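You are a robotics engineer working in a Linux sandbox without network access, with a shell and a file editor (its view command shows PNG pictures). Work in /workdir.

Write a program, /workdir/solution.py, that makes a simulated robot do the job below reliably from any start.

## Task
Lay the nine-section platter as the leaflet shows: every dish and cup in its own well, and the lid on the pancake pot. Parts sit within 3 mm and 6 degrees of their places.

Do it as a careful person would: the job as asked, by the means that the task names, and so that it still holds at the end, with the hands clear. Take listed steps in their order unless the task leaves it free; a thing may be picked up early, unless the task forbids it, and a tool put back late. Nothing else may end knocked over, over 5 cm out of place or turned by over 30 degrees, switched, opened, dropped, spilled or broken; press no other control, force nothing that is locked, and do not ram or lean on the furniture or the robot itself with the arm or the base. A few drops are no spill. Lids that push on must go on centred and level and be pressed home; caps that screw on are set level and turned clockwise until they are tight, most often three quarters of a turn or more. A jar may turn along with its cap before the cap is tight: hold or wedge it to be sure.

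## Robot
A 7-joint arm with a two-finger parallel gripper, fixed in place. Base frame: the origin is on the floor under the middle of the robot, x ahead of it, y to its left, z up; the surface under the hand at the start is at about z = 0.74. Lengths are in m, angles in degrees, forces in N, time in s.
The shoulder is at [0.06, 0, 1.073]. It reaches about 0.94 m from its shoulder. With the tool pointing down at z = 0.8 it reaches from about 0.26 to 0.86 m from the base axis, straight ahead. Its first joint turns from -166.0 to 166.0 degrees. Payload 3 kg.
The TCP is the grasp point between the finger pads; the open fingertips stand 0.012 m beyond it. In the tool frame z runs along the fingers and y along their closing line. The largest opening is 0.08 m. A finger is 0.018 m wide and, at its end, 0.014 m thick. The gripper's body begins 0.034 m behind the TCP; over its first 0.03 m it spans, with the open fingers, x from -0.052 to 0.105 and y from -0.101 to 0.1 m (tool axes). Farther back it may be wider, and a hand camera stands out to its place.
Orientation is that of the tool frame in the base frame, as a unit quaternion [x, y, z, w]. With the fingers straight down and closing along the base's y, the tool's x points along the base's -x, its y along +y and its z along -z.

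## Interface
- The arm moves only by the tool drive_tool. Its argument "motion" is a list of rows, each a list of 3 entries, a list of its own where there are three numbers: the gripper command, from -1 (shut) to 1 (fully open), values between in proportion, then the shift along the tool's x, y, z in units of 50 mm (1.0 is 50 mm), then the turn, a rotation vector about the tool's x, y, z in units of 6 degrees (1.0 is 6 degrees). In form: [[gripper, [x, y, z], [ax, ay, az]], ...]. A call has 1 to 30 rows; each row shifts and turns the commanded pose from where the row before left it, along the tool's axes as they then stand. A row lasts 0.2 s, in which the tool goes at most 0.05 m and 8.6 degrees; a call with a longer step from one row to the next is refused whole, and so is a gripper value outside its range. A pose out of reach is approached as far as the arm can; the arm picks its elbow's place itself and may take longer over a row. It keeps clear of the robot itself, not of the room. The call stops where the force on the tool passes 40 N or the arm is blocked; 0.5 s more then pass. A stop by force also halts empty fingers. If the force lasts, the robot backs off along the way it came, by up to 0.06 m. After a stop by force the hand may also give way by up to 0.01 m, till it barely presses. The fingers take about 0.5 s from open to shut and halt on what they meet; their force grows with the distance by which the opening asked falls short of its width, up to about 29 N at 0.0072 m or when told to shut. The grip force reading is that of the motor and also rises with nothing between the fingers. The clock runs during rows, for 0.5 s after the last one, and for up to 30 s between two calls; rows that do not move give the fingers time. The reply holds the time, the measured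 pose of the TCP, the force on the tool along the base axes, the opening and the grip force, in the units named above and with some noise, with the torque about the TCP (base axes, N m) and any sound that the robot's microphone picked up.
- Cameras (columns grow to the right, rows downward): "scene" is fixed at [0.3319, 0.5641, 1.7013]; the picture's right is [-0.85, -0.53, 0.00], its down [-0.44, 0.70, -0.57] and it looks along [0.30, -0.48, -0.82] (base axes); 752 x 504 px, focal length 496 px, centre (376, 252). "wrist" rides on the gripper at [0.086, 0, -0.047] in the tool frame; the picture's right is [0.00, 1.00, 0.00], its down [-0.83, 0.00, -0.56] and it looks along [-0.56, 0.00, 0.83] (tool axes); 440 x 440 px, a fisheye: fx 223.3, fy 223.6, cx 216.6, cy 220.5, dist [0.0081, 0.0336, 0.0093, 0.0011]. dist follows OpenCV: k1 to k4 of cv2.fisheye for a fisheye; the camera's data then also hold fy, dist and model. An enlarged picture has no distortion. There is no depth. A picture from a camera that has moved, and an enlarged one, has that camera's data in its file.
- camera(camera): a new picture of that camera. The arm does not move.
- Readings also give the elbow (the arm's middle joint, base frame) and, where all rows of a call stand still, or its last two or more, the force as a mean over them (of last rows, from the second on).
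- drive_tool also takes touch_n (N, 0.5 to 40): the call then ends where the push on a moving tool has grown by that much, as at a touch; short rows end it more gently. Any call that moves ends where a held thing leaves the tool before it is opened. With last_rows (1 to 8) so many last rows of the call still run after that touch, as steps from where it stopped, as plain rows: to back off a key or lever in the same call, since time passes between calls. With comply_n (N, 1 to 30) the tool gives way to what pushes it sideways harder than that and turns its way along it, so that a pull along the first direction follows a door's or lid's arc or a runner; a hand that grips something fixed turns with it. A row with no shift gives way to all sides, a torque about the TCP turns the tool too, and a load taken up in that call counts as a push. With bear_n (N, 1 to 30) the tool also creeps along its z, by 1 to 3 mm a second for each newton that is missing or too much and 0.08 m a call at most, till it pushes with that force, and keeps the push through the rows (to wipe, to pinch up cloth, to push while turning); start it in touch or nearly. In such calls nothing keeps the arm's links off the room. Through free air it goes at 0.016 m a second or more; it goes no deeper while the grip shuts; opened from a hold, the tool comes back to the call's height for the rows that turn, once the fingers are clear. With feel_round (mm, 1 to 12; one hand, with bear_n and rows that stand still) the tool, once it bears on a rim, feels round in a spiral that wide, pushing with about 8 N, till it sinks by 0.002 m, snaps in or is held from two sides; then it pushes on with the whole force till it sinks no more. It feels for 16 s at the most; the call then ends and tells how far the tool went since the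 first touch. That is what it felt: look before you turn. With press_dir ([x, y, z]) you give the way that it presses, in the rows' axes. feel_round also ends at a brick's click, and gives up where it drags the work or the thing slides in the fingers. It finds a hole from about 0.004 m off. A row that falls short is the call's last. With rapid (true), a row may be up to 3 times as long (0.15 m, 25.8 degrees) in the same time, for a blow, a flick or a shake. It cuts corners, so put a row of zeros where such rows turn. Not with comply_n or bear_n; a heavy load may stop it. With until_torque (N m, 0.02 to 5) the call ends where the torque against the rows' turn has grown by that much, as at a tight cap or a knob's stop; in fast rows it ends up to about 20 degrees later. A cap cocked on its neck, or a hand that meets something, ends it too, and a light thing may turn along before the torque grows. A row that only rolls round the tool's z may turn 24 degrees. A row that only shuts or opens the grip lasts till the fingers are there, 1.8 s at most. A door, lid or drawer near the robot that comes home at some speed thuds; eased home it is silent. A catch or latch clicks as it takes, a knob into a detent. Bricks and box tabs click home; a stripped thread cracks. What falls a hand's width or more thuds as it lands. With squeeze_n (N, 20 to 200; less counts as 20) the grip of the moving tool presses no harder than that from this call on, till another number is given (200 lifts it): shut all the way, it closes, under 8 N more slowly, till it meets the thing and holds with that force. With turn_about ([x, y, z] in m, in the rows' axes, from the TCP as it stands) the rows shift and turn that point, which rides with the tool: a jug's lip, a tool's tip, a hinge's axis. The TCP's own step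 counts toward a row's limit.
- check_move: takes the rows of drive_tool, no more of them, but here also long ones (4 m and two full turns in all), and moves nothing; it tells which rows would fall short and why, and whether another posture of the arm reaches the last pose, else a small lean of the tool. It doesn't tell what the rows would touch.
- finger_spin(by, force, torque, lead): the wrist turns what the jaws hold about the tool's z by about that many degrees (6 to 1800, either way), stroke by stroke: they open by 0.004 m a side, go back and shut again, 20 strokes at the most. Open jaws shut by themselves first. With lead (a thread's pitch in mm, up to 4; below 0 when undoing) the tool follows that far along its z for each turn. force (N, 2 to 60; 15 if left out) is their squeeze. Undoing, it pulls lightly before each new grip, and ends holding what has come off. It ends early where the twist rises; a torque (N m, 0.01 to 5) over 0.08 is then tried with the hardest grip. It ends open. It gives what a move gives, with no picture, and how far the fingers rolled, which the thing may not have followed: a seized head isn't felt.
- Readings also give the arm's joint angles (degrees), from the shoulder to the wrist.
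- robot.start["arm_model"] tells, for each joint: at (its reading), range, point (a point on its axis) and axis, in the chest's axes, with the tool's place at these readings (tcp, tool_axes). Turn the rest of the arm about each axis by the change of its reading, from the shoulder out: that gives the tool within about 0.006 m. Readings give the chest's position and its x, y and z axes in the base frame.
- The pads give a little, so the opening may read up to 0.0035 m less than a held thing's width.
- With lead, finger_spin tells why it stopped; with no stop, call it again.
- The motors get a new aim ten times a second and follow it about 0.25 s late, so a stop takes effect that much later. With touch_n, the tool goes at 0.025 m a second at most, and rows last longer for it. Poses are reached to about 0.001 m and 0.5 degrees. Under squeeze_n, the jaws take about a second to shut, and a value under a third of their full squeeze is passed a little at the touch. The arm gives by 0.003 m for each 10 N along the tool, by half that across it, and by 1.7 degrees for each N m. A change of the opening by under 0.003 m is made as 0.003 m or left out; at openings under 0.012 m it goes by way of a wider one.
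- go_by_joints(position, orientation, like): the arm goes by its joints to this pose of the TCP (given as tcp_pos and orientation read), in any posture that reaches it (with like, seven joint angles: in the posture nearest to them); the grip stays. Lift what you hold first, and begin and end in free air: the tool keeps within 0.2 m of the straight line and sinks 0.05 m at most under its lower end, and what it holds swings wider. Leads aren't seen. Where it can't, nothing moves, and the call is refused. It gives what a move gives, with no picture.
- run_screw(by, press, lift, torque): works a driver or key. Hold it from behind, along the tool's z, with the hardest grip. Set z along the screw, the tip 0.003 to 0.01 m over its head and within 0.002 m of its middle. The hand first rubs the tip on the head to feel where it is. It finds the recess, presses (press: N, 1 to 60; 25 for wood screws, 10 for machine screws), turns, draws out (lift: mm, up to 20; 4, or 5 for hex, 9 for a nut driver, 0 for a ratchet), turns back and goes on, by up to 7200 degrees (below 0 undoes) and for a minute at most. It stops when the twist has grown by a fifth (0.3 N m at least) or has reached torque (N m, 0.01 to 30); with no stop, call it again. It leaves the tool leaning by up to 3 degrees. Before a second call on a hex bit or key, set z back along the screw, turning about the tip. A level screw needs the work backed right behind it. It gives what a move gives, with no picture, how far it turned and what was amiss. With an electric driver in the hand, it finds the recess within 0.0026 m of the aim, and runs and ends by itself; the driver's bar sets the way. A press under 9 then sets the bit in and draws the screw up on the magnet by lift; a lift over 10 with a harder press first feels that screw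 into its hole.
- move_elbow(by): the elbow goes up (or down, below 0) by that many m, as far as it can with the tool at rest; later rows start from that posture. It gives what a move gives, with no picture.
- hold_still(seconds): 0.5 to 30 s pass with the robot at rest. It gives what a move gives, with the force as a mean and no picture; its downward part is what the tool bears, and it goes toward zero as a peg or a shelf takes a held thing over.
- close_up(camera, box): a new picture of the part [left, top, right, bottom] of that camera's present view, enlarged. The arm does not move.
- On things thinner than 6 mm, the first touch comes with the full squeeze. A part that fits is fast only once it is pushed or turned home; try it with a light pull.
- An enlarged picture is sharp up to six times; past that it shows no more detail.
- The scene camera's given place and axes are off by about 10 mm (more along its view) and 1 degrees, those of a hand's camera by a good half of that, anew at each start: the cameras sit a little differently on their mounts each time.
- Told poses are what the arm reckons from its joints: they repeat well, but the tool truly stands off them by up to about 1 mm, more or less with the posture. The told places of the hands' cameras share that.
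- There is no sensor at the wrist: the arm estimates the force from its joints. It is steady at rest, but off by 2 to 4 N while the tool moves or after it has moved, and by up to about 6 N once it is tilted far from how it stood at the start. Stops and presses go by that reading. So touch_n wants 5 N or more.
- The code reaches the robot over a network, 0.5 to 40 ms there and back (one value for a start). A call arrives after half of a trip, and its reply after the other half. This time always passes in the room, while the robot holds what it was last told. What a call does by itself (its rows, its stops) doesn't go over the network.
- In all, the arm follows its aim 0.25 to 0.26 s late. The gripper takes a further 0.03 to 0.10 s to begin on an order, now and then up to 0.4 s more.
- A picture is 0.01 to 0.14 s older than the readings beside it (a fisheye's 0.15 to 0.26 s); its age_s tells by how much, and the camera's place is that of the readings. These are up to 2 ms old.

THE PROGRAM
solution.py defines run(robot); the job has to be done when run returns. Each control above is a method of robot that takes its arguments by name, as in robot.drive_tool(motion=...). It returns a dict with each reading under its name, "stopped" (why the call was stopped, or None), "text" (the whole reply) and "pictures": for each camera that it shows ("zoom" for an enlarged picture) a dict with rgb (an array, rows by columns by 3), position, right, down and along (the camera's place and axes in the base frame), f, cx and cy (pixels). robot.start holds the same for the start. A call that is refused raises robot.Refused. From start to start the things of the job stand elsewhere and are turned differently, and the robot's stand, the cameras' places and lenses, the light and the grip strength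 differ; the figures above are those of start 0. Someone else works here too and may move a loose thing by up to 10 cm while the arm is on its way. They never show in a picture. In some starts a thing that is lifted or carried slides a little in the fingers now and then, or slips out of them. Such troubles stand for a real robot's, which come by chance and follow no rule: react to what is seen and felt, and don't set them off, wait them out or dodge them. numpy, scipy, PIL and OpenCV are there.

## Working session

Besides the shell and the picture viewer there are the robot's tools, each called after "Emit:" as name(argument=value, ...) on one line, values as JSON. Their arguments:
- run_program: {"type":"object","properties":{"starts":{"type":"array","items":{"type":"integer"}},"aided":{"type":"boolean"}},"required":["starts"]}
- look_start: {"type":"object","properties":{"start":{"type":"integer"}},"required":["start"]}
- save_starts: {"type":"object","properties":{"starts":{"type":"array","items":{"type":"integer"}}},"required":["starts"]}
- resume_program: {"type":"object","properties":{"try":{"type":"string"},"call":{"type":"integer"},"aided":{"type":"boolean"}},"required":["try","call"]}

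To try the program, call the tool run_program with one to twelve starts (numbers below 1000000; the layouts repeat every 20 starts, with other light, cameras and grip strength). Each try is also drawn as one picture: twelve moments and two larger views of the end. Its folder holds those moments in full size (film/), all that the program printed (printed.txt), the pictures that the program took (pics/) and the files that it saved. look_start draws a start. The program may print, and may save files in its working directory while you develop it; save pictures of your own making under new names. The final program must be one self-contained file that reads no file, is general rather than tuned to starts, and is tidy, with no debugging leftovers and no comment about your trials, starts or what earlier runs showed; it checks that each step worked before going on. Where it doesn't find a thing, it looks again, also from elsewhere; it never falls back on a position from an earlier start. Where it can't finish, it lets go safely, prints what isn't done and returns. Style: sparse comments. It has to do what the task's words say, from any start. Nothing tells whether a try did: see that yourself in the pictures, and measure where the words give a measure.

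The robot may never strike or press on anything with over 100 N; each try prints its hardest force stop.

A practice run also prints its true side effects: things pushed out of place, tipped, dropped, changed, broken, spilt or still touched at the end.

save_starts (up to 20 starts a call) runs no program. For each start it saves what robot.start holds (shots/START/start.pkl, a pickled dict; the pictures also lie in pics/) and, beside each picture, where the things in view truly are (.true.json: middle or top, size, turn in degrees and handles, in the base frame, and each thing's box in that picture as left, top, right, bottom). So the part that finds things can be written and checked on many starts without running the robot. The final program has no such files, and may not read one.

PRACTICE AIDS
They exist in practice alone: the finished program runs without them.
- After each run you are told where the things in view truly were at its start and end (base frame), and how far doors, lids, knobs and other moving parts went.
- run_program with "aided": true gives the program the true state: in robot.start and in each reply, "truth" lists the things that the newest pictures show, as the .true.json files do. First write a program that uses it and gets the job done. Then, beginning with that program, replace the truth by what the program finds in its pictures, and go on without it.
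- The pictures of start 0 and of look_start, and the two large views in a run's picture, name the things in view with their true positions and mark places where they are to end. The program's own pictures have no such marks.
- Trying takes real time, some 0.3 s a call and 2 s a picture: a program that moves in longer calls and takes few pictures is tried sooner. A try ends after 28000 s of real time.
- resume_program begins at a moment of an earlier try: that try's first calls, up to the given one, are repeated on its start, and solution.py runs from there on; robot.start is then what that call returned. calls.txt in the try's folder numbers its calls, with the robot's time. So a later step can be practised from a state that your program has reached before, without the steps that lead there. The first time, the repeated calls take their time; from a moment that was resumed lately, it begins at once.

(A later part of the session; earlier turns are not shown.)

```bash
cd /workdir; ls -la . src dev runs; cat src/a_geometry.py
```

```text
.:
total 60
drwxr-xr-x  8 agent agent  4096 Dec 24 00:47 .
drwxr-xr-x 22 root  root   4096 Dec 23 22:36 ..
drwxr-xr-x  2 agent agent  4096 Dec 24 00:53 dev
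drwxr-xr-x  2 agent agent  4096 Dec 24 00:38 pics
drwxr-xr-x  9 agent agent  4096 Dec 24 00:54 runs
drwxr-xr-x 22 agent agent  4096 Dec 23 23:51 shots
-rw-r--r--  1 agent agent 23420 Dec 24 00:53 solution.py
drwxr-xr-x  2 agent agent  4096 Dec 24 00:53 src
drwxr-xr-x  3 agent agent  4096 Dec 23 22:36 start0
-rw-r--r--  1 agent agent  1142 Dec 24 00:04 tools_mont.py

dev:
total 84
drwxr-xr-x 2 agent agent 4096 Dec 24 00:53 .
drwxr-xr-x 8 agent agent 4096 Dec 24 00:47 ..
-rw-r--r-- 1 agent agent 4616 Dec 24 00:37 ba.py
-rw-r--r-- 1 agent agent 1353 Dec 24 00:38 ba2.py
-rw-r--r-- 1 agent agent 1877 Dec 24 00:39 ba3.py
-rw-r--r-- 1 agent agent 1399 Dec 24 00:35 geo0.py
-rw-r--r-- 1 agent agent  284 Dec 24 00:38 he0.pkl
-rw-r--r-- 1 agent agent 1524 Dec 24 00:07 leafgeo.py
-rw-r--r-- 1 agent agent 1353 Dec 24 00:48 lib.py
-rw-r--r-- 1 agent agent  440 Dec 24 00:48 m0.pkl
-rw-r--r-- 1 agent agent  626 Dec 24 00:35 mont.py
-rw-r--r-- 1 agent agent  399 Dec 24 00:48 t0.py
-rw-r--r-- 1 agent agent 1671 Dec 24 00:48 t1.py
-rw-r--r-- 1 agent agent  557 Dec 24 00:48 t2.py
-rw-r--r-- 1 agent agent 4406 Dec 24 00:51 t3.py
-rw-r--r-- 1 agent agent  928 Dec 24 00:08 x1.py
-rw-r--r-- 1 agent agent 1666 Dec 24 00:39 x2.py
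-rw-r--r-- 1 agent agent 1220 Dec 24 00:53 x3.py
-rw-r--r-- 1 agent agent 2752 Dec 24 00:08 xcore.py

runs:
total 36
drwxr-xr-x 9 agent agent 4096 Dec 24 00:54 .
drwxr-xr-x 8 agent agent 4096 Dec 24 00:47 ..
drwxr-xr-x 3 agent agent 4096 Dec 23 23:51 002_start1
drwxr-xr-x 4 agent agent 4096 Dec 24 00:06 003_start1
drwxr-xr-x 4 agent agent 4096 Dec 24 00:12 004_start0
drwxr-xr-x 4 agent agent 4096 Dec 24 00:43 005_start0
drwxr-xr-x 4 agent agent 4096 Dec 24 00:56 006_start1
drwxr-xr-x 4 agent agent 4096 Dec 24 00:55 006_start3
drwxr-xr-x 4 agent agent 4096 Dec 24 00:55 006_start4

src:
total 36
drwxr-xr-x 2 agent agent 4096 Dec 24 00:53 .
drwxr-xr-x 8 agent agent 4096 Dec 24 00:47 ..
-rw-r--r-- 1 agent agent 7691 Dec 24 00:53 a_geometry.py
-rw-r--r-- 1 agent agent 9567 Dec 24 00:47 b_vision.py
-rw-r--r-- 1 agent agent 4942 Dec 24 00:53 c_arm.py
"""Lays the nine-section platter: eight dishes, four cups, the pancake pot and its lid."""
import itertools

import cv2
import numpy as np
from scipy.ndimage import gaussian_filter1d
from scipy.spatial.transform import Rotation

TABLE = 0.74
TRAY_FLOOR = TABLE + 0.004
WELL_FLOOR = 0.010
DISH_RING, CUP_RING = 0.0747, 0.1402
CAMERA_OFFSET = 0.086
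UP = np.array([0.0, 0.0, 1.0])


# Poses are 4 x 4 matrices; angles are in degrees.

def pose(at=(0, 0, 0), turn=(0, 0, 0)):
    m = np.eye(4)
    m[:3, :3] = Rotation.from_rotvec(turn, degrees=True).as_matrix()
    m[:3, 3] = at
    return m


def flat(x, y, z, yaw=0.0):
    return pose((x, y, z), (0, 0, yaw))


def inverse(m):
    return np.linalg.inv(m)


def apply(m, points):
    return np.asarray(points) @ m[:3, :3].T + m[:3, 3]


def turn_of(m):
    return Rotation.from_matrix(m[:3, :3]).as_rotvec(degrees=True)


def yaw_of(m):
    return np.degrees(np.arctan2(m[1, 0], m[0, 0]))


def tilt_of(m):
    return np.degrees(np.arccos(np.clip(m[2, 2], -1, 1)))


def shifted(m, by):
    return pose(by) @ m


def at_height(m, z):
    return shifted(m, (0, 0, z - m[2, 3]))


def levelled(m, z=None):
    return flat(m[0, 3], m[1, 3], m[2, 3] if z is None else z, yaw_of(m))


def apart(a, b):
    return np.linalg.norm(a[:2, 3] - b[:2, 3])


def wrap(angle, period=360.0):
    return (angle + period / 2) % period - period / 2


def heading(angle):
    return np.array([np.cos(np.radians(angle)), np.sin(np.radians(angle)), 0.0])


def polygon(apothem, sides, centre=(0, 0)):
    angles = (np.arange(sides) + 0.5) * 2 * np.pi / sides
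    return np.c_[np.cos(angles), np.sin(angles)] * apothem / np.cos(np.pi / sides) + centre


def rectangle(x, y):
    return np.array([(x, y), (-x, y), (-x, -y), (x, -y)])


def trapezoid(half_depth, half_width):
    flare = half_depth * np.tan(np.pi / 8)
    return np.array([(half_depth, -half_width - flare), (half_depth, half_width + flare),
                     (-half_depth, half_width - flare), (-half_depth, flare - half_width)])


class Prism:
    """A convex outline drawn up from one height to another."""

    def __init__(self, outline, low, high):
        sides = np.roll(outline, -1, 0) - outline
        out = np.c_[sides[:, 1], -sides[:, 0]] / np.linalg.norm(sides, axis=1)[:, None]
        self.outline = outline
        self.normals = np.vstack([np.c_[out, np.zeros(len(out))], UP, -UP])
        self.offsets = np.r_[(out * outline).sum(1), high, -low]
        self.corners = np.vstack([np.c_[outline, np.full(len(outline), z)] for z in (low, high)])

    def distance(self, where, points):
        return (apply(inverse(where), points) @ self.normals.T - self.offsets).max(-1)

    def hides(self, where, eye, points, margin):
        local = inverse(where)
        eye = apply(local, eye)
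        slope = (apply(local, points) - eye) @ self.normals.T
        with np.errstate(divide="ignore", invalid="ignore"):
            t = (self.offsets + margin - self.normals @ eye) / slope
        return np.where(slope < 0, t, 0).max(1).clip(0) < np.where(slope >= 0, t, 1).min(1).clip(None, 1)


# An edge is sought in one colour channel, as a rise (+1) or a fall (-1) going outward; 0 is any change.
WHITE, WARM, RED = range(3)
ALWAYS, WALL_HIDDEN, WALL_SEEN = range(3)
EDGE = np.dtype([("at", float, 3), ("along", float, 3), ("out", float, 3), ("wall", float, 3),
                 ("channel", int), ("sign", int), ("when", int), ("key", bool)])


def edges(outline, z, channel, sign, spacing, when=ALWAYS, hollow=False, key=False, ends=0.002):
    parts = []
    for a, b in zip(outline, np.roll(outline, -1, 0)):
        length = np.linalg.norm(b - a)
        count = max(1, round((length - 2 * ends) / spacing))
        steps = ends + (np.arange(count) + 0.5) / count * (length - 2 * ends)
        part = np.zeros(count, EDGE)
        part["along"] = np.r_[b - a, 0] / length
        part["at"] = np.r_[a, z] + steps[:, None] * part["along"]
        part["out"] = np.cross(part["along"], UP)
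        part["wall"] = -part["out"] if hollow else part["out"]
        part["channel"], part["sign"], part["when"], part["key"] = channel, sign, when, key
        parts.append(part)
    return np.concatenate(parts)


def circle(radius, z, channel, sign, count=48, centre=(0, 0), **options):
    return edges(polygon(radius, count, centre), z, channel, sign, 1.0, ends=0.0, **options)


def flanks(radius, low, high):
    """The side contours of a cylinder in the hand, whose camera stands off along its -y."""
    heights = np.arange(low, high, 0.002)
    lines = np.zeros((2, len(heights)), EDGE)
    for line, side in zip(lines, (-1, 1)):
        out = heading(-90 + side * np.degrees(np.arccos(radius / CAMERA_OFFSET)))
        line["at"], line["along"], line["out"] = radius * out + heights[:, None] * UP, UP, out
    return lines.ravel()


def patch(outline, z, scales=(0.25, 0.45, 0.65)):
    points = edges(outline, z, WHITE, 0, 0.006, ends=0.0)["at"]
    return np.vstack([points * (s, s, 1) for s in scales])


class Shape:
    """A thing's model, with the origin in the middle of its foot."""

    def __init__(self, outline, height, period, standing, held=None, width=0.0, depth=0.0, filling=None):
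        self.body = Prism(outline, 0.0, height)
        self.radius = np.linalg.norm(outline, axis=1).max()
        self.height, self.period = height, period
        self.edges = np.concatenate(standing)
        self.held_edges = np.concatenate(held or standing)
        self.width, self.depth, self.filling = width, depth, filling


def dish():
    outside, inside = trapezoid(0.02755, 0.0281), trapezoid(0.02505, 0.0255)
    mouth = edges(inside, 0.0304, WHITE, 1, 0.0025, key=True)
    return Shape(outside, 0.030, 360, [mouth, edges(outside, 0.030, WHITE, -1, 0.0025)],
                 [mouth, edges(outside, 0.030, WHITE, 0, 0.0025, WALL_HIDDEN),
                  edges(outside, 0.0027, WHITE, 0, 0.0025, WALL_SEEN)], 0.055, 0.0145, patch(inside, 0.027))


def vessel(outer, inner, height, level, depth):
    mouth = circle(inner, height - 0.0003, WHITE, 1, key=True)
    return Shape(polygon(outer, 16), height, 0, [mouth, circle(outer, height - 0.0005, WHITE, -1)],
                 [mouth, circle(outer, height - 0.0005, WHITE, 0, when=WALL_HIDDEN),
                  circle(outer, 0.0022, WHITE, 0, when=WALL_SEEN), flanks(outer, 0.004, height - 0.003)],
                 2 * outer, depth, patch(polygon(inner, 16), level))


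def lid():
    brim = [circle(0.029, 0.0105, RED, -1, 64, when=WALL_HIDDEN, key=True),
            circle(0.029, 0.0071, RED, -1, 64, when=WALL_SEEN, key=True)]
    knob = circle(0.0084, 0.0307, RED, -1, 32, when=WALL_HIDDEN)
    return Shape(polygon(0.029, 16), 0.031, 0, brim, brim + [knob], 0.0175, 0.014,
                 patch(polygon(0.029, 16), 0.012, (0.55, 0.7, 0.85)))


def platter():
    seen = dict(when=WALL_HIDDEN, key=True)
    return Shape(rectangle(0.128, 0.128), 0.023, 90, [
        edges(rectangle(0.128, 0.128), 0.0225, WARM, 1, 0.005, ends=0.004, **seen),
        edges(polygon(0.1040, 8), 0.0225, WARM, -1, 0.005, hollow=True, ends=0.005, **seen),
        edges(polygon(0.0457, 8), 0.0167, WARM, 1, 0.005, ends=0.004, **seen),
        circle(0.0303, 0.0167, WARM, -1, 32, hollow=True, **seen),
        *[circle(0.0182, 0.0225, WARM, -1, 24, CUP_RING * heading(a)[:2], hollow=True, **seen)
          for a in (45, 135, 225, 315)]])


DISH, LID, PLATTER = dish(), lid(), platter()
CUP = vessel(0.0170, 0.0147, 0.034, 0.031, 0.018)
POT = vessel(0.0290, 0.0257, 0.040, 0.032, 0.013)
TRAY = Shape(rectangle(0.155, 0.125), 0.014, 180,
             [edges(rectangle(0.155, 0.125), 0.013, WARM, 1, 0.006, key=True, ends=0.025)])
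```

```bash
cd /workdir; cat src/b_vision.py; cat src/c_arm.py
```

```text
HAND = Prism(rectangle(0.033, 0.102), -0.12, -0.033)
FINGER = Prism(rectangle(0.010, 0.015), -0.034, 0.012)


class View:
    """A wrist picture, with the hand's pose and opening as they were read beside it."""

    def __init__(self, picture, tool, opening, mount):
        self.lens, self.tool, self.mount = picture, tool, mount
        self.told = np.eye(4)
        axes = np.c_[picture["right"], picture["down"], picture["along"]]
        self.told[:3, :3], self.told[:3, 3] = Rotation.from_matrix(axes).as_matrix(), picture["position"]
        self.rgb = picture["rgb"].astype(np.float32)
        r, g, b = cv2.split(self.rgb)
        self.channels = cv2.merge([self.rgb.min(2), r - b, r - 1.3 * g, self.rgb.mean(2)])
        self.hand = [(HAND, tool)] + [(FINGER, tool @ pose((0, s * (opening / 2 + 0.016), 0))) for s in (-1, 1)]

    @property
    def camera(self):
        return self.told @ self.mount

    def project(self, points, camera=None):
        local = apply(inverse(self.camera if camera is None else camera), points)
        radius = np.hypot(local[..., 0], local[..., 1]) + 1e-12
        angle = np.arctan2(radius, local[..., 2])
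        lens = self.lens
        if "dist" in lens:
            scale = angle * np.polyval([*lens["dist"][::-1], 1.0], angle ** 2) / radius
        else:
            scale = 1 / np.maximum(local[..., 2], 1e-6)
        return local[..., :2] * scale[..., None] * (lens["f"], lens.get("fy", lens["f"])) \
            + (lens["cx"] - 0.5, lens["cy"] - 0.5)

    def inside(self, pixels):
        height, width = self.rgb.shape[:2]
        off = np.abs(pixels - (width / 2, height / 2))
        inside = (off < (width / 2 - 5, height / 2 - 5)).all(-1)
        return inside & (np.linalg.norm(off, axis=-1) < 0.53 * width) if "dist" in self.lens else inside

    def sees(self, points, blockers=()):
        seen = self.inside(self.project(points))
        eye = self.camera[:3, 3]
        for body, where in self.hand:
            seen &= ~body.hides(where, eye, points, 0.0)
        for body, where in blockers:
            seen &= ~body.hides(where, eye, points, 0.002)
        return seen

    def sample(self, image, pixels):
        pixels = np.clip(pixels, -10, 2000).astype(np.float32)
        return cv2.remap(image, pixels[..., 0], pixels[..., 1], cv2.INTER_LINEAR, borderMode=cv2.BORDER_REPLICATE)

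    def visible_edges(self, lines, where, blockers):
        points = apply(where, lines["at"])
        sight = self.camera[:3, 3] - points
        facing = (lines["wall"] @ where[:3, :3].T * sight).sum(1) > 0
        shown = (lines["when"] == ALWAYS) | ((lines["when"] == WALL_SEEN) == facing)
        return lines[shown & self.sees(points, blockers)]

    def trace(self, lines, where, reach):
        """Looks across each model edge for the picture's edge: its pixel, normal, offset and weight."""
        pixels = self.project(apply(where, lines["at"]))
        along = self.project(apply(where, lines["at"] + 1e-4 * lines["along"])) - pixels
        along /= np.linalg.norm(along, axis=1)[:, None] + 1e-12
        normal = along[:, ::-1] * (-1, 1)
        outward = self.project(apply(where, lines["at"] + 1e-4 * lines["out"])) - pixels
        normal *= np.where((normal * outward).sum(1) < 0, -1, 1)[:, None]
        steps = np.arange(-reach - 2.5, reach + 2.6, 0.5)
        across = pixels[:, None] + normal[:, None] * steps[:, None]
        profile = sum(self.sample(self.channels, across + k * along[:, None]) for k in (-1.5, 0, 1.5)) / 3
        rows = np.arange(len(lines))
        slope = 2 * gaussian_filter1d(profile[rows, :, lines["channel"]], 1.4, axis=1, order=1)
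        slope = np.where(lines["sign"][:, None] == 0, np.abs(slope), slope * lines["sign"][:, None])
        peaks = (slope[:, 1:-1] >= slope[:, :-2]) & (slope[:, 1:-1] > slope[:, 2:]) & (np.abs(steps[1:-1]) <= reach)
        merit = np.where(peaks, slope[:, 1:-1] * np.exp(-0.5 * (steps[1:-1] / reach) ** 2), 0)
        best = merit.argmax(1) + 1
        before, peak, after = (slope[rows, best + k] for k in (-1, 0, 1))
        offset = steps[best] + np.clip(0.25 * (before - after) / np.minimum(before - 2 * peak + after, -1e-6), -.5, .5)
        contrast = np.where(merit.max(1) > 0, peak, 0) / (profile[rows, best, 3] + 40)
        weight = np.where(contrast > 0.012, contrast ** 2 / (contrast ** 2 + 0.04 ** 2), 0)
        return pixels + normal * offset[:, None], normal, offset, weight

    def support(self, lines, where, blockers=()):
        """How many of the model's key edge points are in sight, and how many of them lie on an edge."""
        lines = self.visible_edges(lines[lines["key"]], where, blockers)
        if not len(lines):
            return 0, 0.0
        _, _, offset, weight = self.trace(lines, where, 2.5)
        return len(lines), float((np.minimum(1.0, 2 * weight) * np.exp(-(offset / 1.2) ** 4)).sum())


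def agreement(views, lines, where, blockers=()):
    counts = np.sum([view.support(lines, where, blockers) for view in views], axis=0)
    return counts[1] / max(counts[0], min(60, 0.6 * lines["key"].sum()))


def fit(views, lines, guess, freedom, reaches, blockers=(), pivot=np.eye(4), mount_freedom=None):
    """Moves a model onto the pictures' edges.

    freedom holds the expected shifts and turns along the axes of guess @ pivot. With mount_freedom
    the camera's mount is fitted too, and changed in place.
    """
    spread = np.r_[freedom, [] if mount_freedom is None else mount_freedom]
    x = np.zeros(len(spread))
    mount = views[0].mount.copy()

    def model(x):
        x = x * spread
        where = guess @ pivot @ pose(x[:3], x[3:6]) @ inverse(pivot)
        return where, mount @ pose(x[6:9], x[9:]) if len(x) > 6 else mount

    for reach in reaches:
        where = model(x)[0]
        found = []
        for view in views:
            seen = view.visible_edges(lines, where, blockers)
            if len(seen):
                found.append((view, seen["at"], *view.trace(seen, where, reach)))
        if not found:
            break

        def misfit(x):
            where, mount = model(x)
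            return np.concatenate([((view.project(apply(where, at), view.told @ mount) - pixel) * normal).sum(1)
                                   for view, at, pixel, normal, _, _ in found])

        error = misfit(x)
        weight = np.concatenate([f[-1] for f in found])
        slopes = np.stack([(misfit(x + 1e-3 * e) - error) / 1e-3 for e in np.eye(len(x))], 1)
        step = np.zeros(len(x))
        for scale in (1.0, 0.6, 0.35, 0.25, 0.25, 0.25):
            w = weight / (1 + ((error + slopes @ step) / (scale * reach)) ** 2)
            step = -np.linalg.solve(slopes.T @ (slopes * w[:, None]) + np.eye(len(x)), slopes.T @ (w * error) + x)
        x = x + step
        if mount_freedom is not None:
            views[0].mount[:] = model(x)[1]
    return model(x)[0]


def candidates(view, shape, foot_z, centre, radius, yaws=None, count=4):
    """The best places for a level shape within radius of centre, from a map of the picture seen from above."""
    lines = shape.edges[shape.edges["key"]]
    top = lines["at"][:, 2].max()
    cell = 0.003 if shape.radius > 0.1 else 0.0015
    half = int(shape.radius / cell) + 2
    steps = np.arange(-int(radius / cell) - half, int(radius / cell) + half + 1) * cell
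    ground = np.stack(np.broadcast_arrays(centre[0] + steps[None], centre[1] + steps[:, None], foot_z + top), -1)
    pixels = view.project(ground)
    image = cv2.GaussianBlur(view.sample(view.channels, pixels), (0, 0), 0.9)
    gx, gy = (cv2.Sobel(image[..., lines["channel"][0]], cv2.CV_32F, *d, scale=1 / 8) for d in ((1, 0), (0, 1)))
    scale = view.inside(pixels) / (np.hypot(gx, gy) + 0.025 * (image[..., 3] + 40))
    gx, gy = (gx * scale).astype(np.float32), (gy * scale).astype(np.float32)
    if shape.period == 0:
        yaws = [0.0]
    elif yaws is None:
        yaws = np.arange(0, shape.period, 1.5 if shape.radius > 0.1 else 5.0)
    best, best_yaw = np.full(gx.shape, -1.0), np.zeros(gx.shape)
    for yaw in yaws:
        turn = flat(0, 0, 0, yaw)
        columns, rows = np.round(apply(turn, lines["at"])[:, :2] / cell + half).astype(int).T
        kernel = np.zeros((2 * half + 1, 2 * half + 1, 2), np.float32)
        np.add.at(kernel, (rows, columns), apply(turn, lines["out"])[:, :2] * lines["sign"][:, None] / len(lines))
        score = cv2.filter2D(gx, -1, kernel[..., 0].copy()) + cv2.filter2D(gy, -1, kernel[..., 1].copy())
        best_yaw[score > best] = yaw
        best = np.maximum(best, score)
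    best[np.hypot(steps[None], steps[:, None]) > radius] = -1
    places = []
    for _ in range(count):
        row, column = np.unravel_index(best.argmax(), best.shape)
        if best[row, column] < 0.2:
            break
        places.append((float(best[row, column]), flat(*ground[row, column, :2], foot_z, best_yaw[row, column])))
        best[np.hypot(steps[None] - steps[column], steps[:, None] - steps[row]) < 0.4 * shape.radius] = -1
    return places


def colour(view, shape, where, blockers=()):
    """The filling's colour, as logarithms of its ratios to the white rim's."""
    rim = shape.edges[shape.edges["key"]]
    medians = []
    for points in (shape.filling, rim["at"] + 0.0012 * rim["out"]):
        points = apply(where, points)
        points = points[view.sees(points, blockers)]
        if len(points) < 8:
            return None
        medians.append(np.median(view.sample(view.rgb, view.project(points)[None])[0], axis=0))
    return np.log((medians[0] + 8) / (medians[1] + 8))


SHOULDER = np.array([0.06, 0.0, 1.073])
FINGERTIP = 0.012
ROW_SHIFT, ROW_TURN = 0.05, 6.0


def down(yaw, at=(0, 0, 0)):
    """The hand pointing down, with its camera looking toward yaw."""
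    return flat(*at, yaw) @ pose(turn=(0, 180, 0))


def facing(tool):
    return np.degrees(np.arctan2(-tool[1, 0], -tool[0, 0]))


def twist(tool):
    """About what the last joint reads at this pose."""
    x, y = tool[:2, 3] - SHOULDER[:2]
    return wrap(np.degrees(np.arctan2(y, x)) - facing(tool) + 45) - 45


def strain(tool):
    """How many degrees the last joint is beyond its easy range."""
    return max(0.0, abs(twist(tool) + 45) - 150)


def overreach(tool):
    """How far the wrist is beyond its easy reach from the shoulder."""
    wrist = tool[:3, 3] - 0.207 * tool[:3, 2] - SHOULDER
    along = wrist @ tool[:3, 2]
    return np.hypot(along, np.linalg.norm(wrist - along * tool[:3, 2]) - 0.088) - 0.703


def hand_points(opening):
    """Points on the fingers, and under the hand's body and camera, in the tool frame."""
    profile = [(0, 0.012), (0.007, 0.012), (0.0145, 0.012), (0, 0.003), (0.0145, 0.003), (0.0145, -0.006),
               (0.02, -0.014), (0.026, -0.022), (0.032, -0.030)]
    fingers = [(x, side * (opening / 2 + y), z) for side in (-1, 1) for x in (-0.01, 0, 0.01) for y, z in profile]
    body = itertools.product(np.linspace(-0.052, 0.033, 5), np.linspace(-0.101, 0.101, 11), [-0.034])
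    camera = itertools.product(np.linspace(0.05, 0.105, 4), (-0.03, 0, 0.03), [-0.034])
    return np.array([*fingers, *body, *camera])


class Arm:
    """Drives the tool along straight lines and keeps track of its commanded pose."""

    def __init__(self, robot):
        self.robot = robot
        self.grip = 1.0
        self.mount = np.eye(4)
        self.note(robot.start)
        self.aim = self.tool.copy()

    def note(self, reply):
        self.tool = pose(reply["tcp_pos"], Rotation.from_quat(reply["orientation"]).as_rotvec(degrees=True))
        self.opening, self.stopped = reply["width"], reply["stopped"]

    def look(self):
        return View(self.robot.camera(camera="wrist")["pictures"]["wrist"], self.tool, self.opening, self.mount)

    def line(self, start, goal, speed, unwind):
        yaws = facing(start), facing(goal)
        turn = wrap(yaws[1] - yaws[0])
        if unwind:
            turn += 360 * round((twist(start) - twist(goal) - turn) / 360)
        leans = [turn_of(inverse(down(yaw)) @ m) for yaw, m in zip(yaws, (start, goal))]
        shift = goal[:3, 3] - start[:3, 3]
        needed = max(np.linalg.norm(shift) / (0.2 * speed), np.hypot(turn, np.linalg.norm(leans[1] - leans[0])) / 7.5)
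        if needed < 1:
            paces = np.ones(1)
        else:
            paces = np.r_[0.3, 0.7, np.ones(max(0, int(np.ceil(needed - 2)))), 0.7, 0.3]
        return [down(yaws[0] + t * turn, start[:3, 3] + t * shift) @ pose(turn=leans[0] + t * (leans[1] - leans[0]))
                for t in np.cumsum(paces) / paces.sum()]

    def move(self, *goals, speed=0.2, unwind=False, rest=2, **options):
        """Goes through the goals; False where the move was stopped."""
        path = [self.aim]
        for goal in goals:
            path += self.line(path[-1], goal, speed, unwind)
        path += [path[-1]] * rest
        for first in range(0, len(path) - 1, 30):
            part = path[first:first + 31]
            steps = [inverse(a) @ b for a, b in zip(part, part[1:])]
            rows = [[self.grip, (s[:3, 3] / ROW_SHIFT).tolist(), (turn_of(s) / ROW_TURN).tolist()] for s in steps]
            self.note(self.robot.drive_tool(motion=rows, **options))
            self.aim = part[-1]
            if self.stopped or self.distance(self.aim) > 0.004:
                self.resume(part)
                return False
        return True

    def distance(self, goal):
        error = inverse(goal) @ self.tool
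        return np.linalg.norm(error[:3, 3]) + 0.001 * np.linalg.norm(turn_of(error))

    def resume(self, path):
        steps = [(a, inverse(a) @ b) for a, b in zip(path, path[1:])]
        nearest = min((a @ pose(t * s[:3, 3], t * turn_of(s)) for a, s in steps for t in np.linspace(0, 1, 41)),
                      key=self.distance)
        self.aim = nearest if self.distance(nearest) < 0.003 else self.tool.copy()

    def travel(self, goal, height, speed=0.22):
        """Rises to height, crosses over and comes down to the goal."""
        goals = [goal]
        if apart(self.aim, goal) > 0.02 or abs(twist(self.aim) - twist(goal)) > 20:
            ends = [at_height(m, height) for m in (self.aim, goal) if m[2, 3] < height - 0.002]
            goals = ends + goals
        return self.move(*goals, speed=speed, unwind=len(goals) > 1 or self.aim[2, 3] >= height - 0.002)

    def jaws(self, opening):
        self.grip = float(np.clip(opening / 0.04 - 1, -1, 1))
        self.note(self.robot.drive_tool(motion=[[self.grip, [0, 0, 0], [0, 0, 0]]] * 2))
```

```bash
cd /workdir; cat dev/lib.py; cat dev/x3.py; cat dev/mont.py; ls runs/006_start1 runs/006_start1/*
```

```text
import pickle, glob, json, sys, os
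for f in sorted(glob.glob('/workdir/src/[a-y]_*.py')): exec(compile(open(f).read(),f,'exec'))
np.set_printoptions(precision=2,suppress=True,linewidth=170)
from mont import mont
def toolpose(r):
    m=np.eye(4); m[:3,:3]=Rotation.from_quat(r['orientation']).as_matrix(); m[:3,3]=r['tcp_pos']; return m
NOM=np.eye(4); NOM[:3,:3]=np.c_[[0,1,0],[-0.82687,0,-0.5624],[-0.5624,0,0.82687]]; NOM[:3,3]=(0.0857,0,-0.0475)
def loadview(f,mount,width=0.08):
    r=pickle.load(open(f,'rb')) if isinstance(f,str) else f
    p=list(r['pictures'].values())[-1]; v=View(p,np.eye(4),width,mount)
    v=View(p,v.told@inverse(NOM),width,mount); v.reply=r; return v
def show(m): return '[%.1f %.1f %.1f] yaw %.2f tilt %.2f'%(*(m[:3,3]*1000),yaw_of(m),tilt_of(m))
def overlay(v,items,scale=2,gamma=0.7):
    im=cv2.resize((255*(v.rgb[:,:,::-1]/255)**gamma).astype(np.uint8),None,fx=scale,fy=scale,interpolation=cv2.INTER_CUBIC)
    for it in items:
        lines,where=it[:2]; seen=v.visible_edges(lines,where,it[2] if len(it)>2 else ())
        if not len(seen): continue
        _,_,off,w=v.trace(seen,where,2.5)
        for q,o,ww in zip((v.project(apply(where,seen['at']))+0.5)*scale-0.5,off,w):
            cv2.circle(im,(int(q[0]*16),int(q[1]*16)),16,(0,255,0) if ww>0.3 and abs(o)<1 else (255,0,255),-1,cv2.LINE_AA,4)
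    return im
import pickle
def run(robot):
    arm=Arm(robot); T={t['name']:t for t in robot.start['truth']}
    def keep(n,r): pickle.dump(r,open(n+'.pkl','wb'))
    def pic(n): keep(n,robot.camera(camera='wrist'))
    def err(tag):
        e=arm.tool@inverse(arm.aim); print(tag,np.round((arm.tool[:3,3]-arm.aim[:3,3])*1000,1),np.round(turn_of(e),2),arm.stopped)
    c=T['lacquer platter']['centre']
    arm.move(down(0,(0.55,0.03,1.02))); err('o'); pic('o')
    for i,(psi,z) in enumerate([(0,0.95),(-80,0.90),(90,0.95),(170,0.90)]):
        arm.travel(down(psi,(c[0],c[1],z)),0.9); err(f'p{i}'); pic(f'p{i}')
    arm.travel(down(90,(0.60,c[1]+0.33,0.97)),0.9); err('l'); pic('l')
    arm.travel(down(-90,(0.60,c[1]-0.33,0.97)),0.9); err('r'); pic('r')
    arm.travel(down(0,(0.60,c[1]-0.13,0.9)),0.9); err('f')
    r=robot.close_up(camera='wrist',box=[120,220,320,400]); keep('leaf',r)
    if abs(c[0]-0.553)<0.001:
        b=arm.aim.copy()
        for d in [(3,0,0),(3,0,0),(3,0,0),(-3,0,0),(-3,0,0),(0,5,0),(0,5,0),(0,-5,0),(0,-5,0),(0,0,-5),(0,0,-50),(0,0,-50),(10,10,0),(-10,-10,0),(0,0,0),(0,0,0)]:
            arm.move(shifted(arm.aim,np.array(d)*1e-4)); print(d,np.round((arm.tool[:3,3]-b[:3,3])*1000,1),end=' '); err('')
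import sys,pickle,cv2,numpy as np
def load(f):
    if f.endswith('.png'): return cv2.imread(f)
    return list(pickle.load(open(f,'rb'))['pictures'].values())[0]['rgb'][:,:,::-1].copy()
def mont(ims,nc,out=None):
    h=max(i.shape[0] for i in ims); w=max(i.shape[1] for i in ims)
    ims=[cv2.copyMakeBorder(i,0,h-i.shape[0],0,w-i.shape[1],0) for i in ims]
    while len(ims)%nc: ims.append(np.zeros_like(ims[0]))
    m=np.vstack([np.hstack(ims[i:i+nc]) for i in range(0,len(ims),nc)])
    if out: cv2.imwrite(out,m)
    return m
if __name__=='__main__':
    mont([load(f) for f in sys.argv[3:]],int(sys.argv[2]),sys.argv[1])
runs/006_start1/calls.txt
runs/006_start1/film.png
runs/006_start1/l.pkl
runs/006_start1/leaf.pkl
runs/006_start1/o.pkl
runs/006_start1/p0.pkl
runs/006_start1/p1.pkl
runs/006_start1/p2.pkl
runs/006_start1/p3.pkl
runs/006_start1/printed.txt
runs/006_start1/r.pkl
runs/006_start1/solution.py

runs/006_start1:
calls.txt
film
film.png
l.pkl
leaf.pkl
o.pkl
p0.pkl
p1.pkl
p2.pkl
p3.pkl
pics
printed.txt
r.pkl
solution.py

runs/006_start1/film:
00_0s.png
01_8s.png
02_8s.png
03_14s.png
04_21s.png
05_27s.png
06_27s.png
07_33s.png
08_38s.png
09_44s.png
10_44s.png
11_48s.png

runs/006_start1/pics:
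000_scene.json
000_scene.png
000_wrist.json
000_wrist.png
002_wrist.json
002_wrist.png
004_wrist.json
004_wrist.png
007_wrist.json
007_wrist.png
010_wrist.json
010_wrist.png
012_wrist.json
012_wrist.png
015_wrist.json
015_wrist.png
018_wrist.json
018_wrist.png
020_zoom.json
020_zoom.png
```

```bash
cd /workdir; python3 dev/mont.py pics/m_leaf.png 3 runs/006_start{1,3,4}/leaf.pkl; python3 dev/mont.py pics/m_surv.png 3 runs/006_start{1,3,4}/o.pkl runs/006_start{1,3,4}/l.pkl runs/006_start{1,3,4}/r.pkl; cat runs/006_start1/calls.txt; cat runs/006_start*/printed.txt | head -70
```

```text
1 2.5 s drive_tool
2 2.5 s camera
3 4.3 s drive_tool
4 4.3 s camera
5 7.8 s drive_tool
6 7.8 s camera
7 13.7 s drive_tool
8 13.7 s camera
9 17.2 s drive_tool
10 17.2 s camera
11 20.7 s drive_tool
12 20.7 s camera
13 26.9 s drive_tool
14 26.9 s camera
15 30.6 s drive_tool
16 30.6 s close_up
17 31.7 s drive_tool
18 32.8 s drive_tool
19 33.9 s drive_tool
20 35.0 s drive_tool
21 36.1 s drive_tool
22 37.2 s drive_tool
23 38.4 s drive_tool
24 39.5 s drive_tool
25 40.6 s drive_tool
26 41.7 s drive_tool
27 42.8 s drive_tool
28 43.9 s drive_tool
29 45.0 s drive_tool
30 46.1 s drive_tool
31 47.2 s drive_tool
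32 48.4 s drive_tool
o [ 0.2 -0.2  0.3] [0. 0. 0.] None
p0 [-0.1  0.   0.3] [0. 0. 0.] None
p1 [ 0.4 -0.1  0.3] [-0.18  0.15  0.23] None
p2 [ 0.2 -0.3  1.2] [0.08 0.08 0.16] None
p3 [ 0.  -0.3  1.2] [-0.1   0.12 -0.33] None
l [-0.3  0.1  1.9] [-0.08 -0.24  0.  ] None
r [-0.5  0.3  1.3] [-0.08  0.24 -0.  ] None
f [-0.3  0.6  1.9] [ 0.   -0.11  0.11] None
(3, 0, 0) [-0.3  0.6  1.9]  [-0.6  0.6  1.9] [ 0.   -0.11 -0.  ] None
(3, 0, 0) [ 0.5 -0.4  2.4]  [-0.1 -0.4  2.4] [ 0.   -0.11 -0.  ] None
(3, 0, 0) [1.3 0.3 2.1]  [0.4 0.3 2.1] [ 0.   -0.11 -0.  ] None
(-3, 0, 0) [1.3 0.3 2.1]  [0.7 0.3 2.1] [ 0.   -0.11 -0.  ] None
(-3, 0, 0) [ 0.6 -0.4  2. ]  [ 0.3 -0.4  2. ] [ 0.   -0.11 -0.  ] None
(0, 5, 0) [-0.1  0.6  2. ]  [-0.4  0.1  2. ] [ 0.   -0.11 -0.  ] None
(0, 5, 0) [0.6 1.  2. ]  [ 0.3 -0.   2. ] [ 0.   -0.11 -0.  ] None
(0, -5, 0) [0.6 1.  2.1]  [0.3 0.5 2.1] [ 0.   -0.11 -0.  ] None
(0, -5, 0) [0.  0.5 2.2]  [-0.3  0.5  2.2] [ 0.   -0.11 -0.  ] None
(0, 0, -5) [0.3 0.2 1.8]  [0.  0.2 2.3] [ 0.   -0.11 -0.  ] None
(0, 0, -50) [ 0.5  0.2 -3. ]  [0.2 0.2 2.5] [ 0.   -0.11 -0.  ] None
(0, 0, -50) [ 0.5  0.2 -9. ]  [0.2 0.2 1.5] [ 0.  0. -0.] None
(10, 10, 0) [ 1.   1.1 -8.7]  [-0.3  0.1  1.8] [ 0.   -0.11 -0.  ] None
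(-10, -10, 0) [ 0.2  0.2 -8.5]  [-0.1  0.2  2. ] [ 0.   -0.11 -0.  ] None
(0, 0, 0) [ 0.2  0.3 -8.6]  [-0.1  0.3  1.9] [ 0.   -0.11 -0.  ] None
(0, 0, 0) [ 0.2  0.3 -8.5]  [-0.1  0.3  2. ] [ 0.   -0.11 -0.  ] None
o [-0.4  0.6 -0.6] [0. 0. 0.] None
p0 [-0.2  0.2 -0.7] [0. 0. 0.] None
p1 [-0.2 -0.1 -0.2] [ 0.16  0.01 -0.02] None
p2 [-0.3  0.   0.7] [-0.08 -0.24 -0.32] None
p3 [-0.8  0.2  0.4] [0.01 0.11 0.13] None
l [-0.7  0.2  1.2] [-0.16 -0.32  0.16] None
r [-0.4  0.4  1.4] [ 0.08 -0.24  0.32] None
f [0.4 0.3 1.5] [ 0.23  0.   -0.  ] None
o [ 0.3 -0.4 -0.2] [-0.11 -0.    0.23] None
p0 [ 0.1 -0.8 -0.3] [-0.11  0.11 -0.23] None
p1 [-0.1 -0.4  0.2] [ 0.16  0.01 -0.18] None
p2 [-0.2 -0.5  0.7] [ 0.    0.16 -0.32] None
p3 [-0.2 -0.8  1. ] [-0.09  0.24 -0.21] None
l [ 0.8 -0.5  1.3] [-0.08  0.24 -0.16] None
r [-0.4 -0.5  1.2] [ 0.24  0.08 -0.08] None
f [-0.1 -0.6  1.6] [-0.11  0.11 -0.34] None
```

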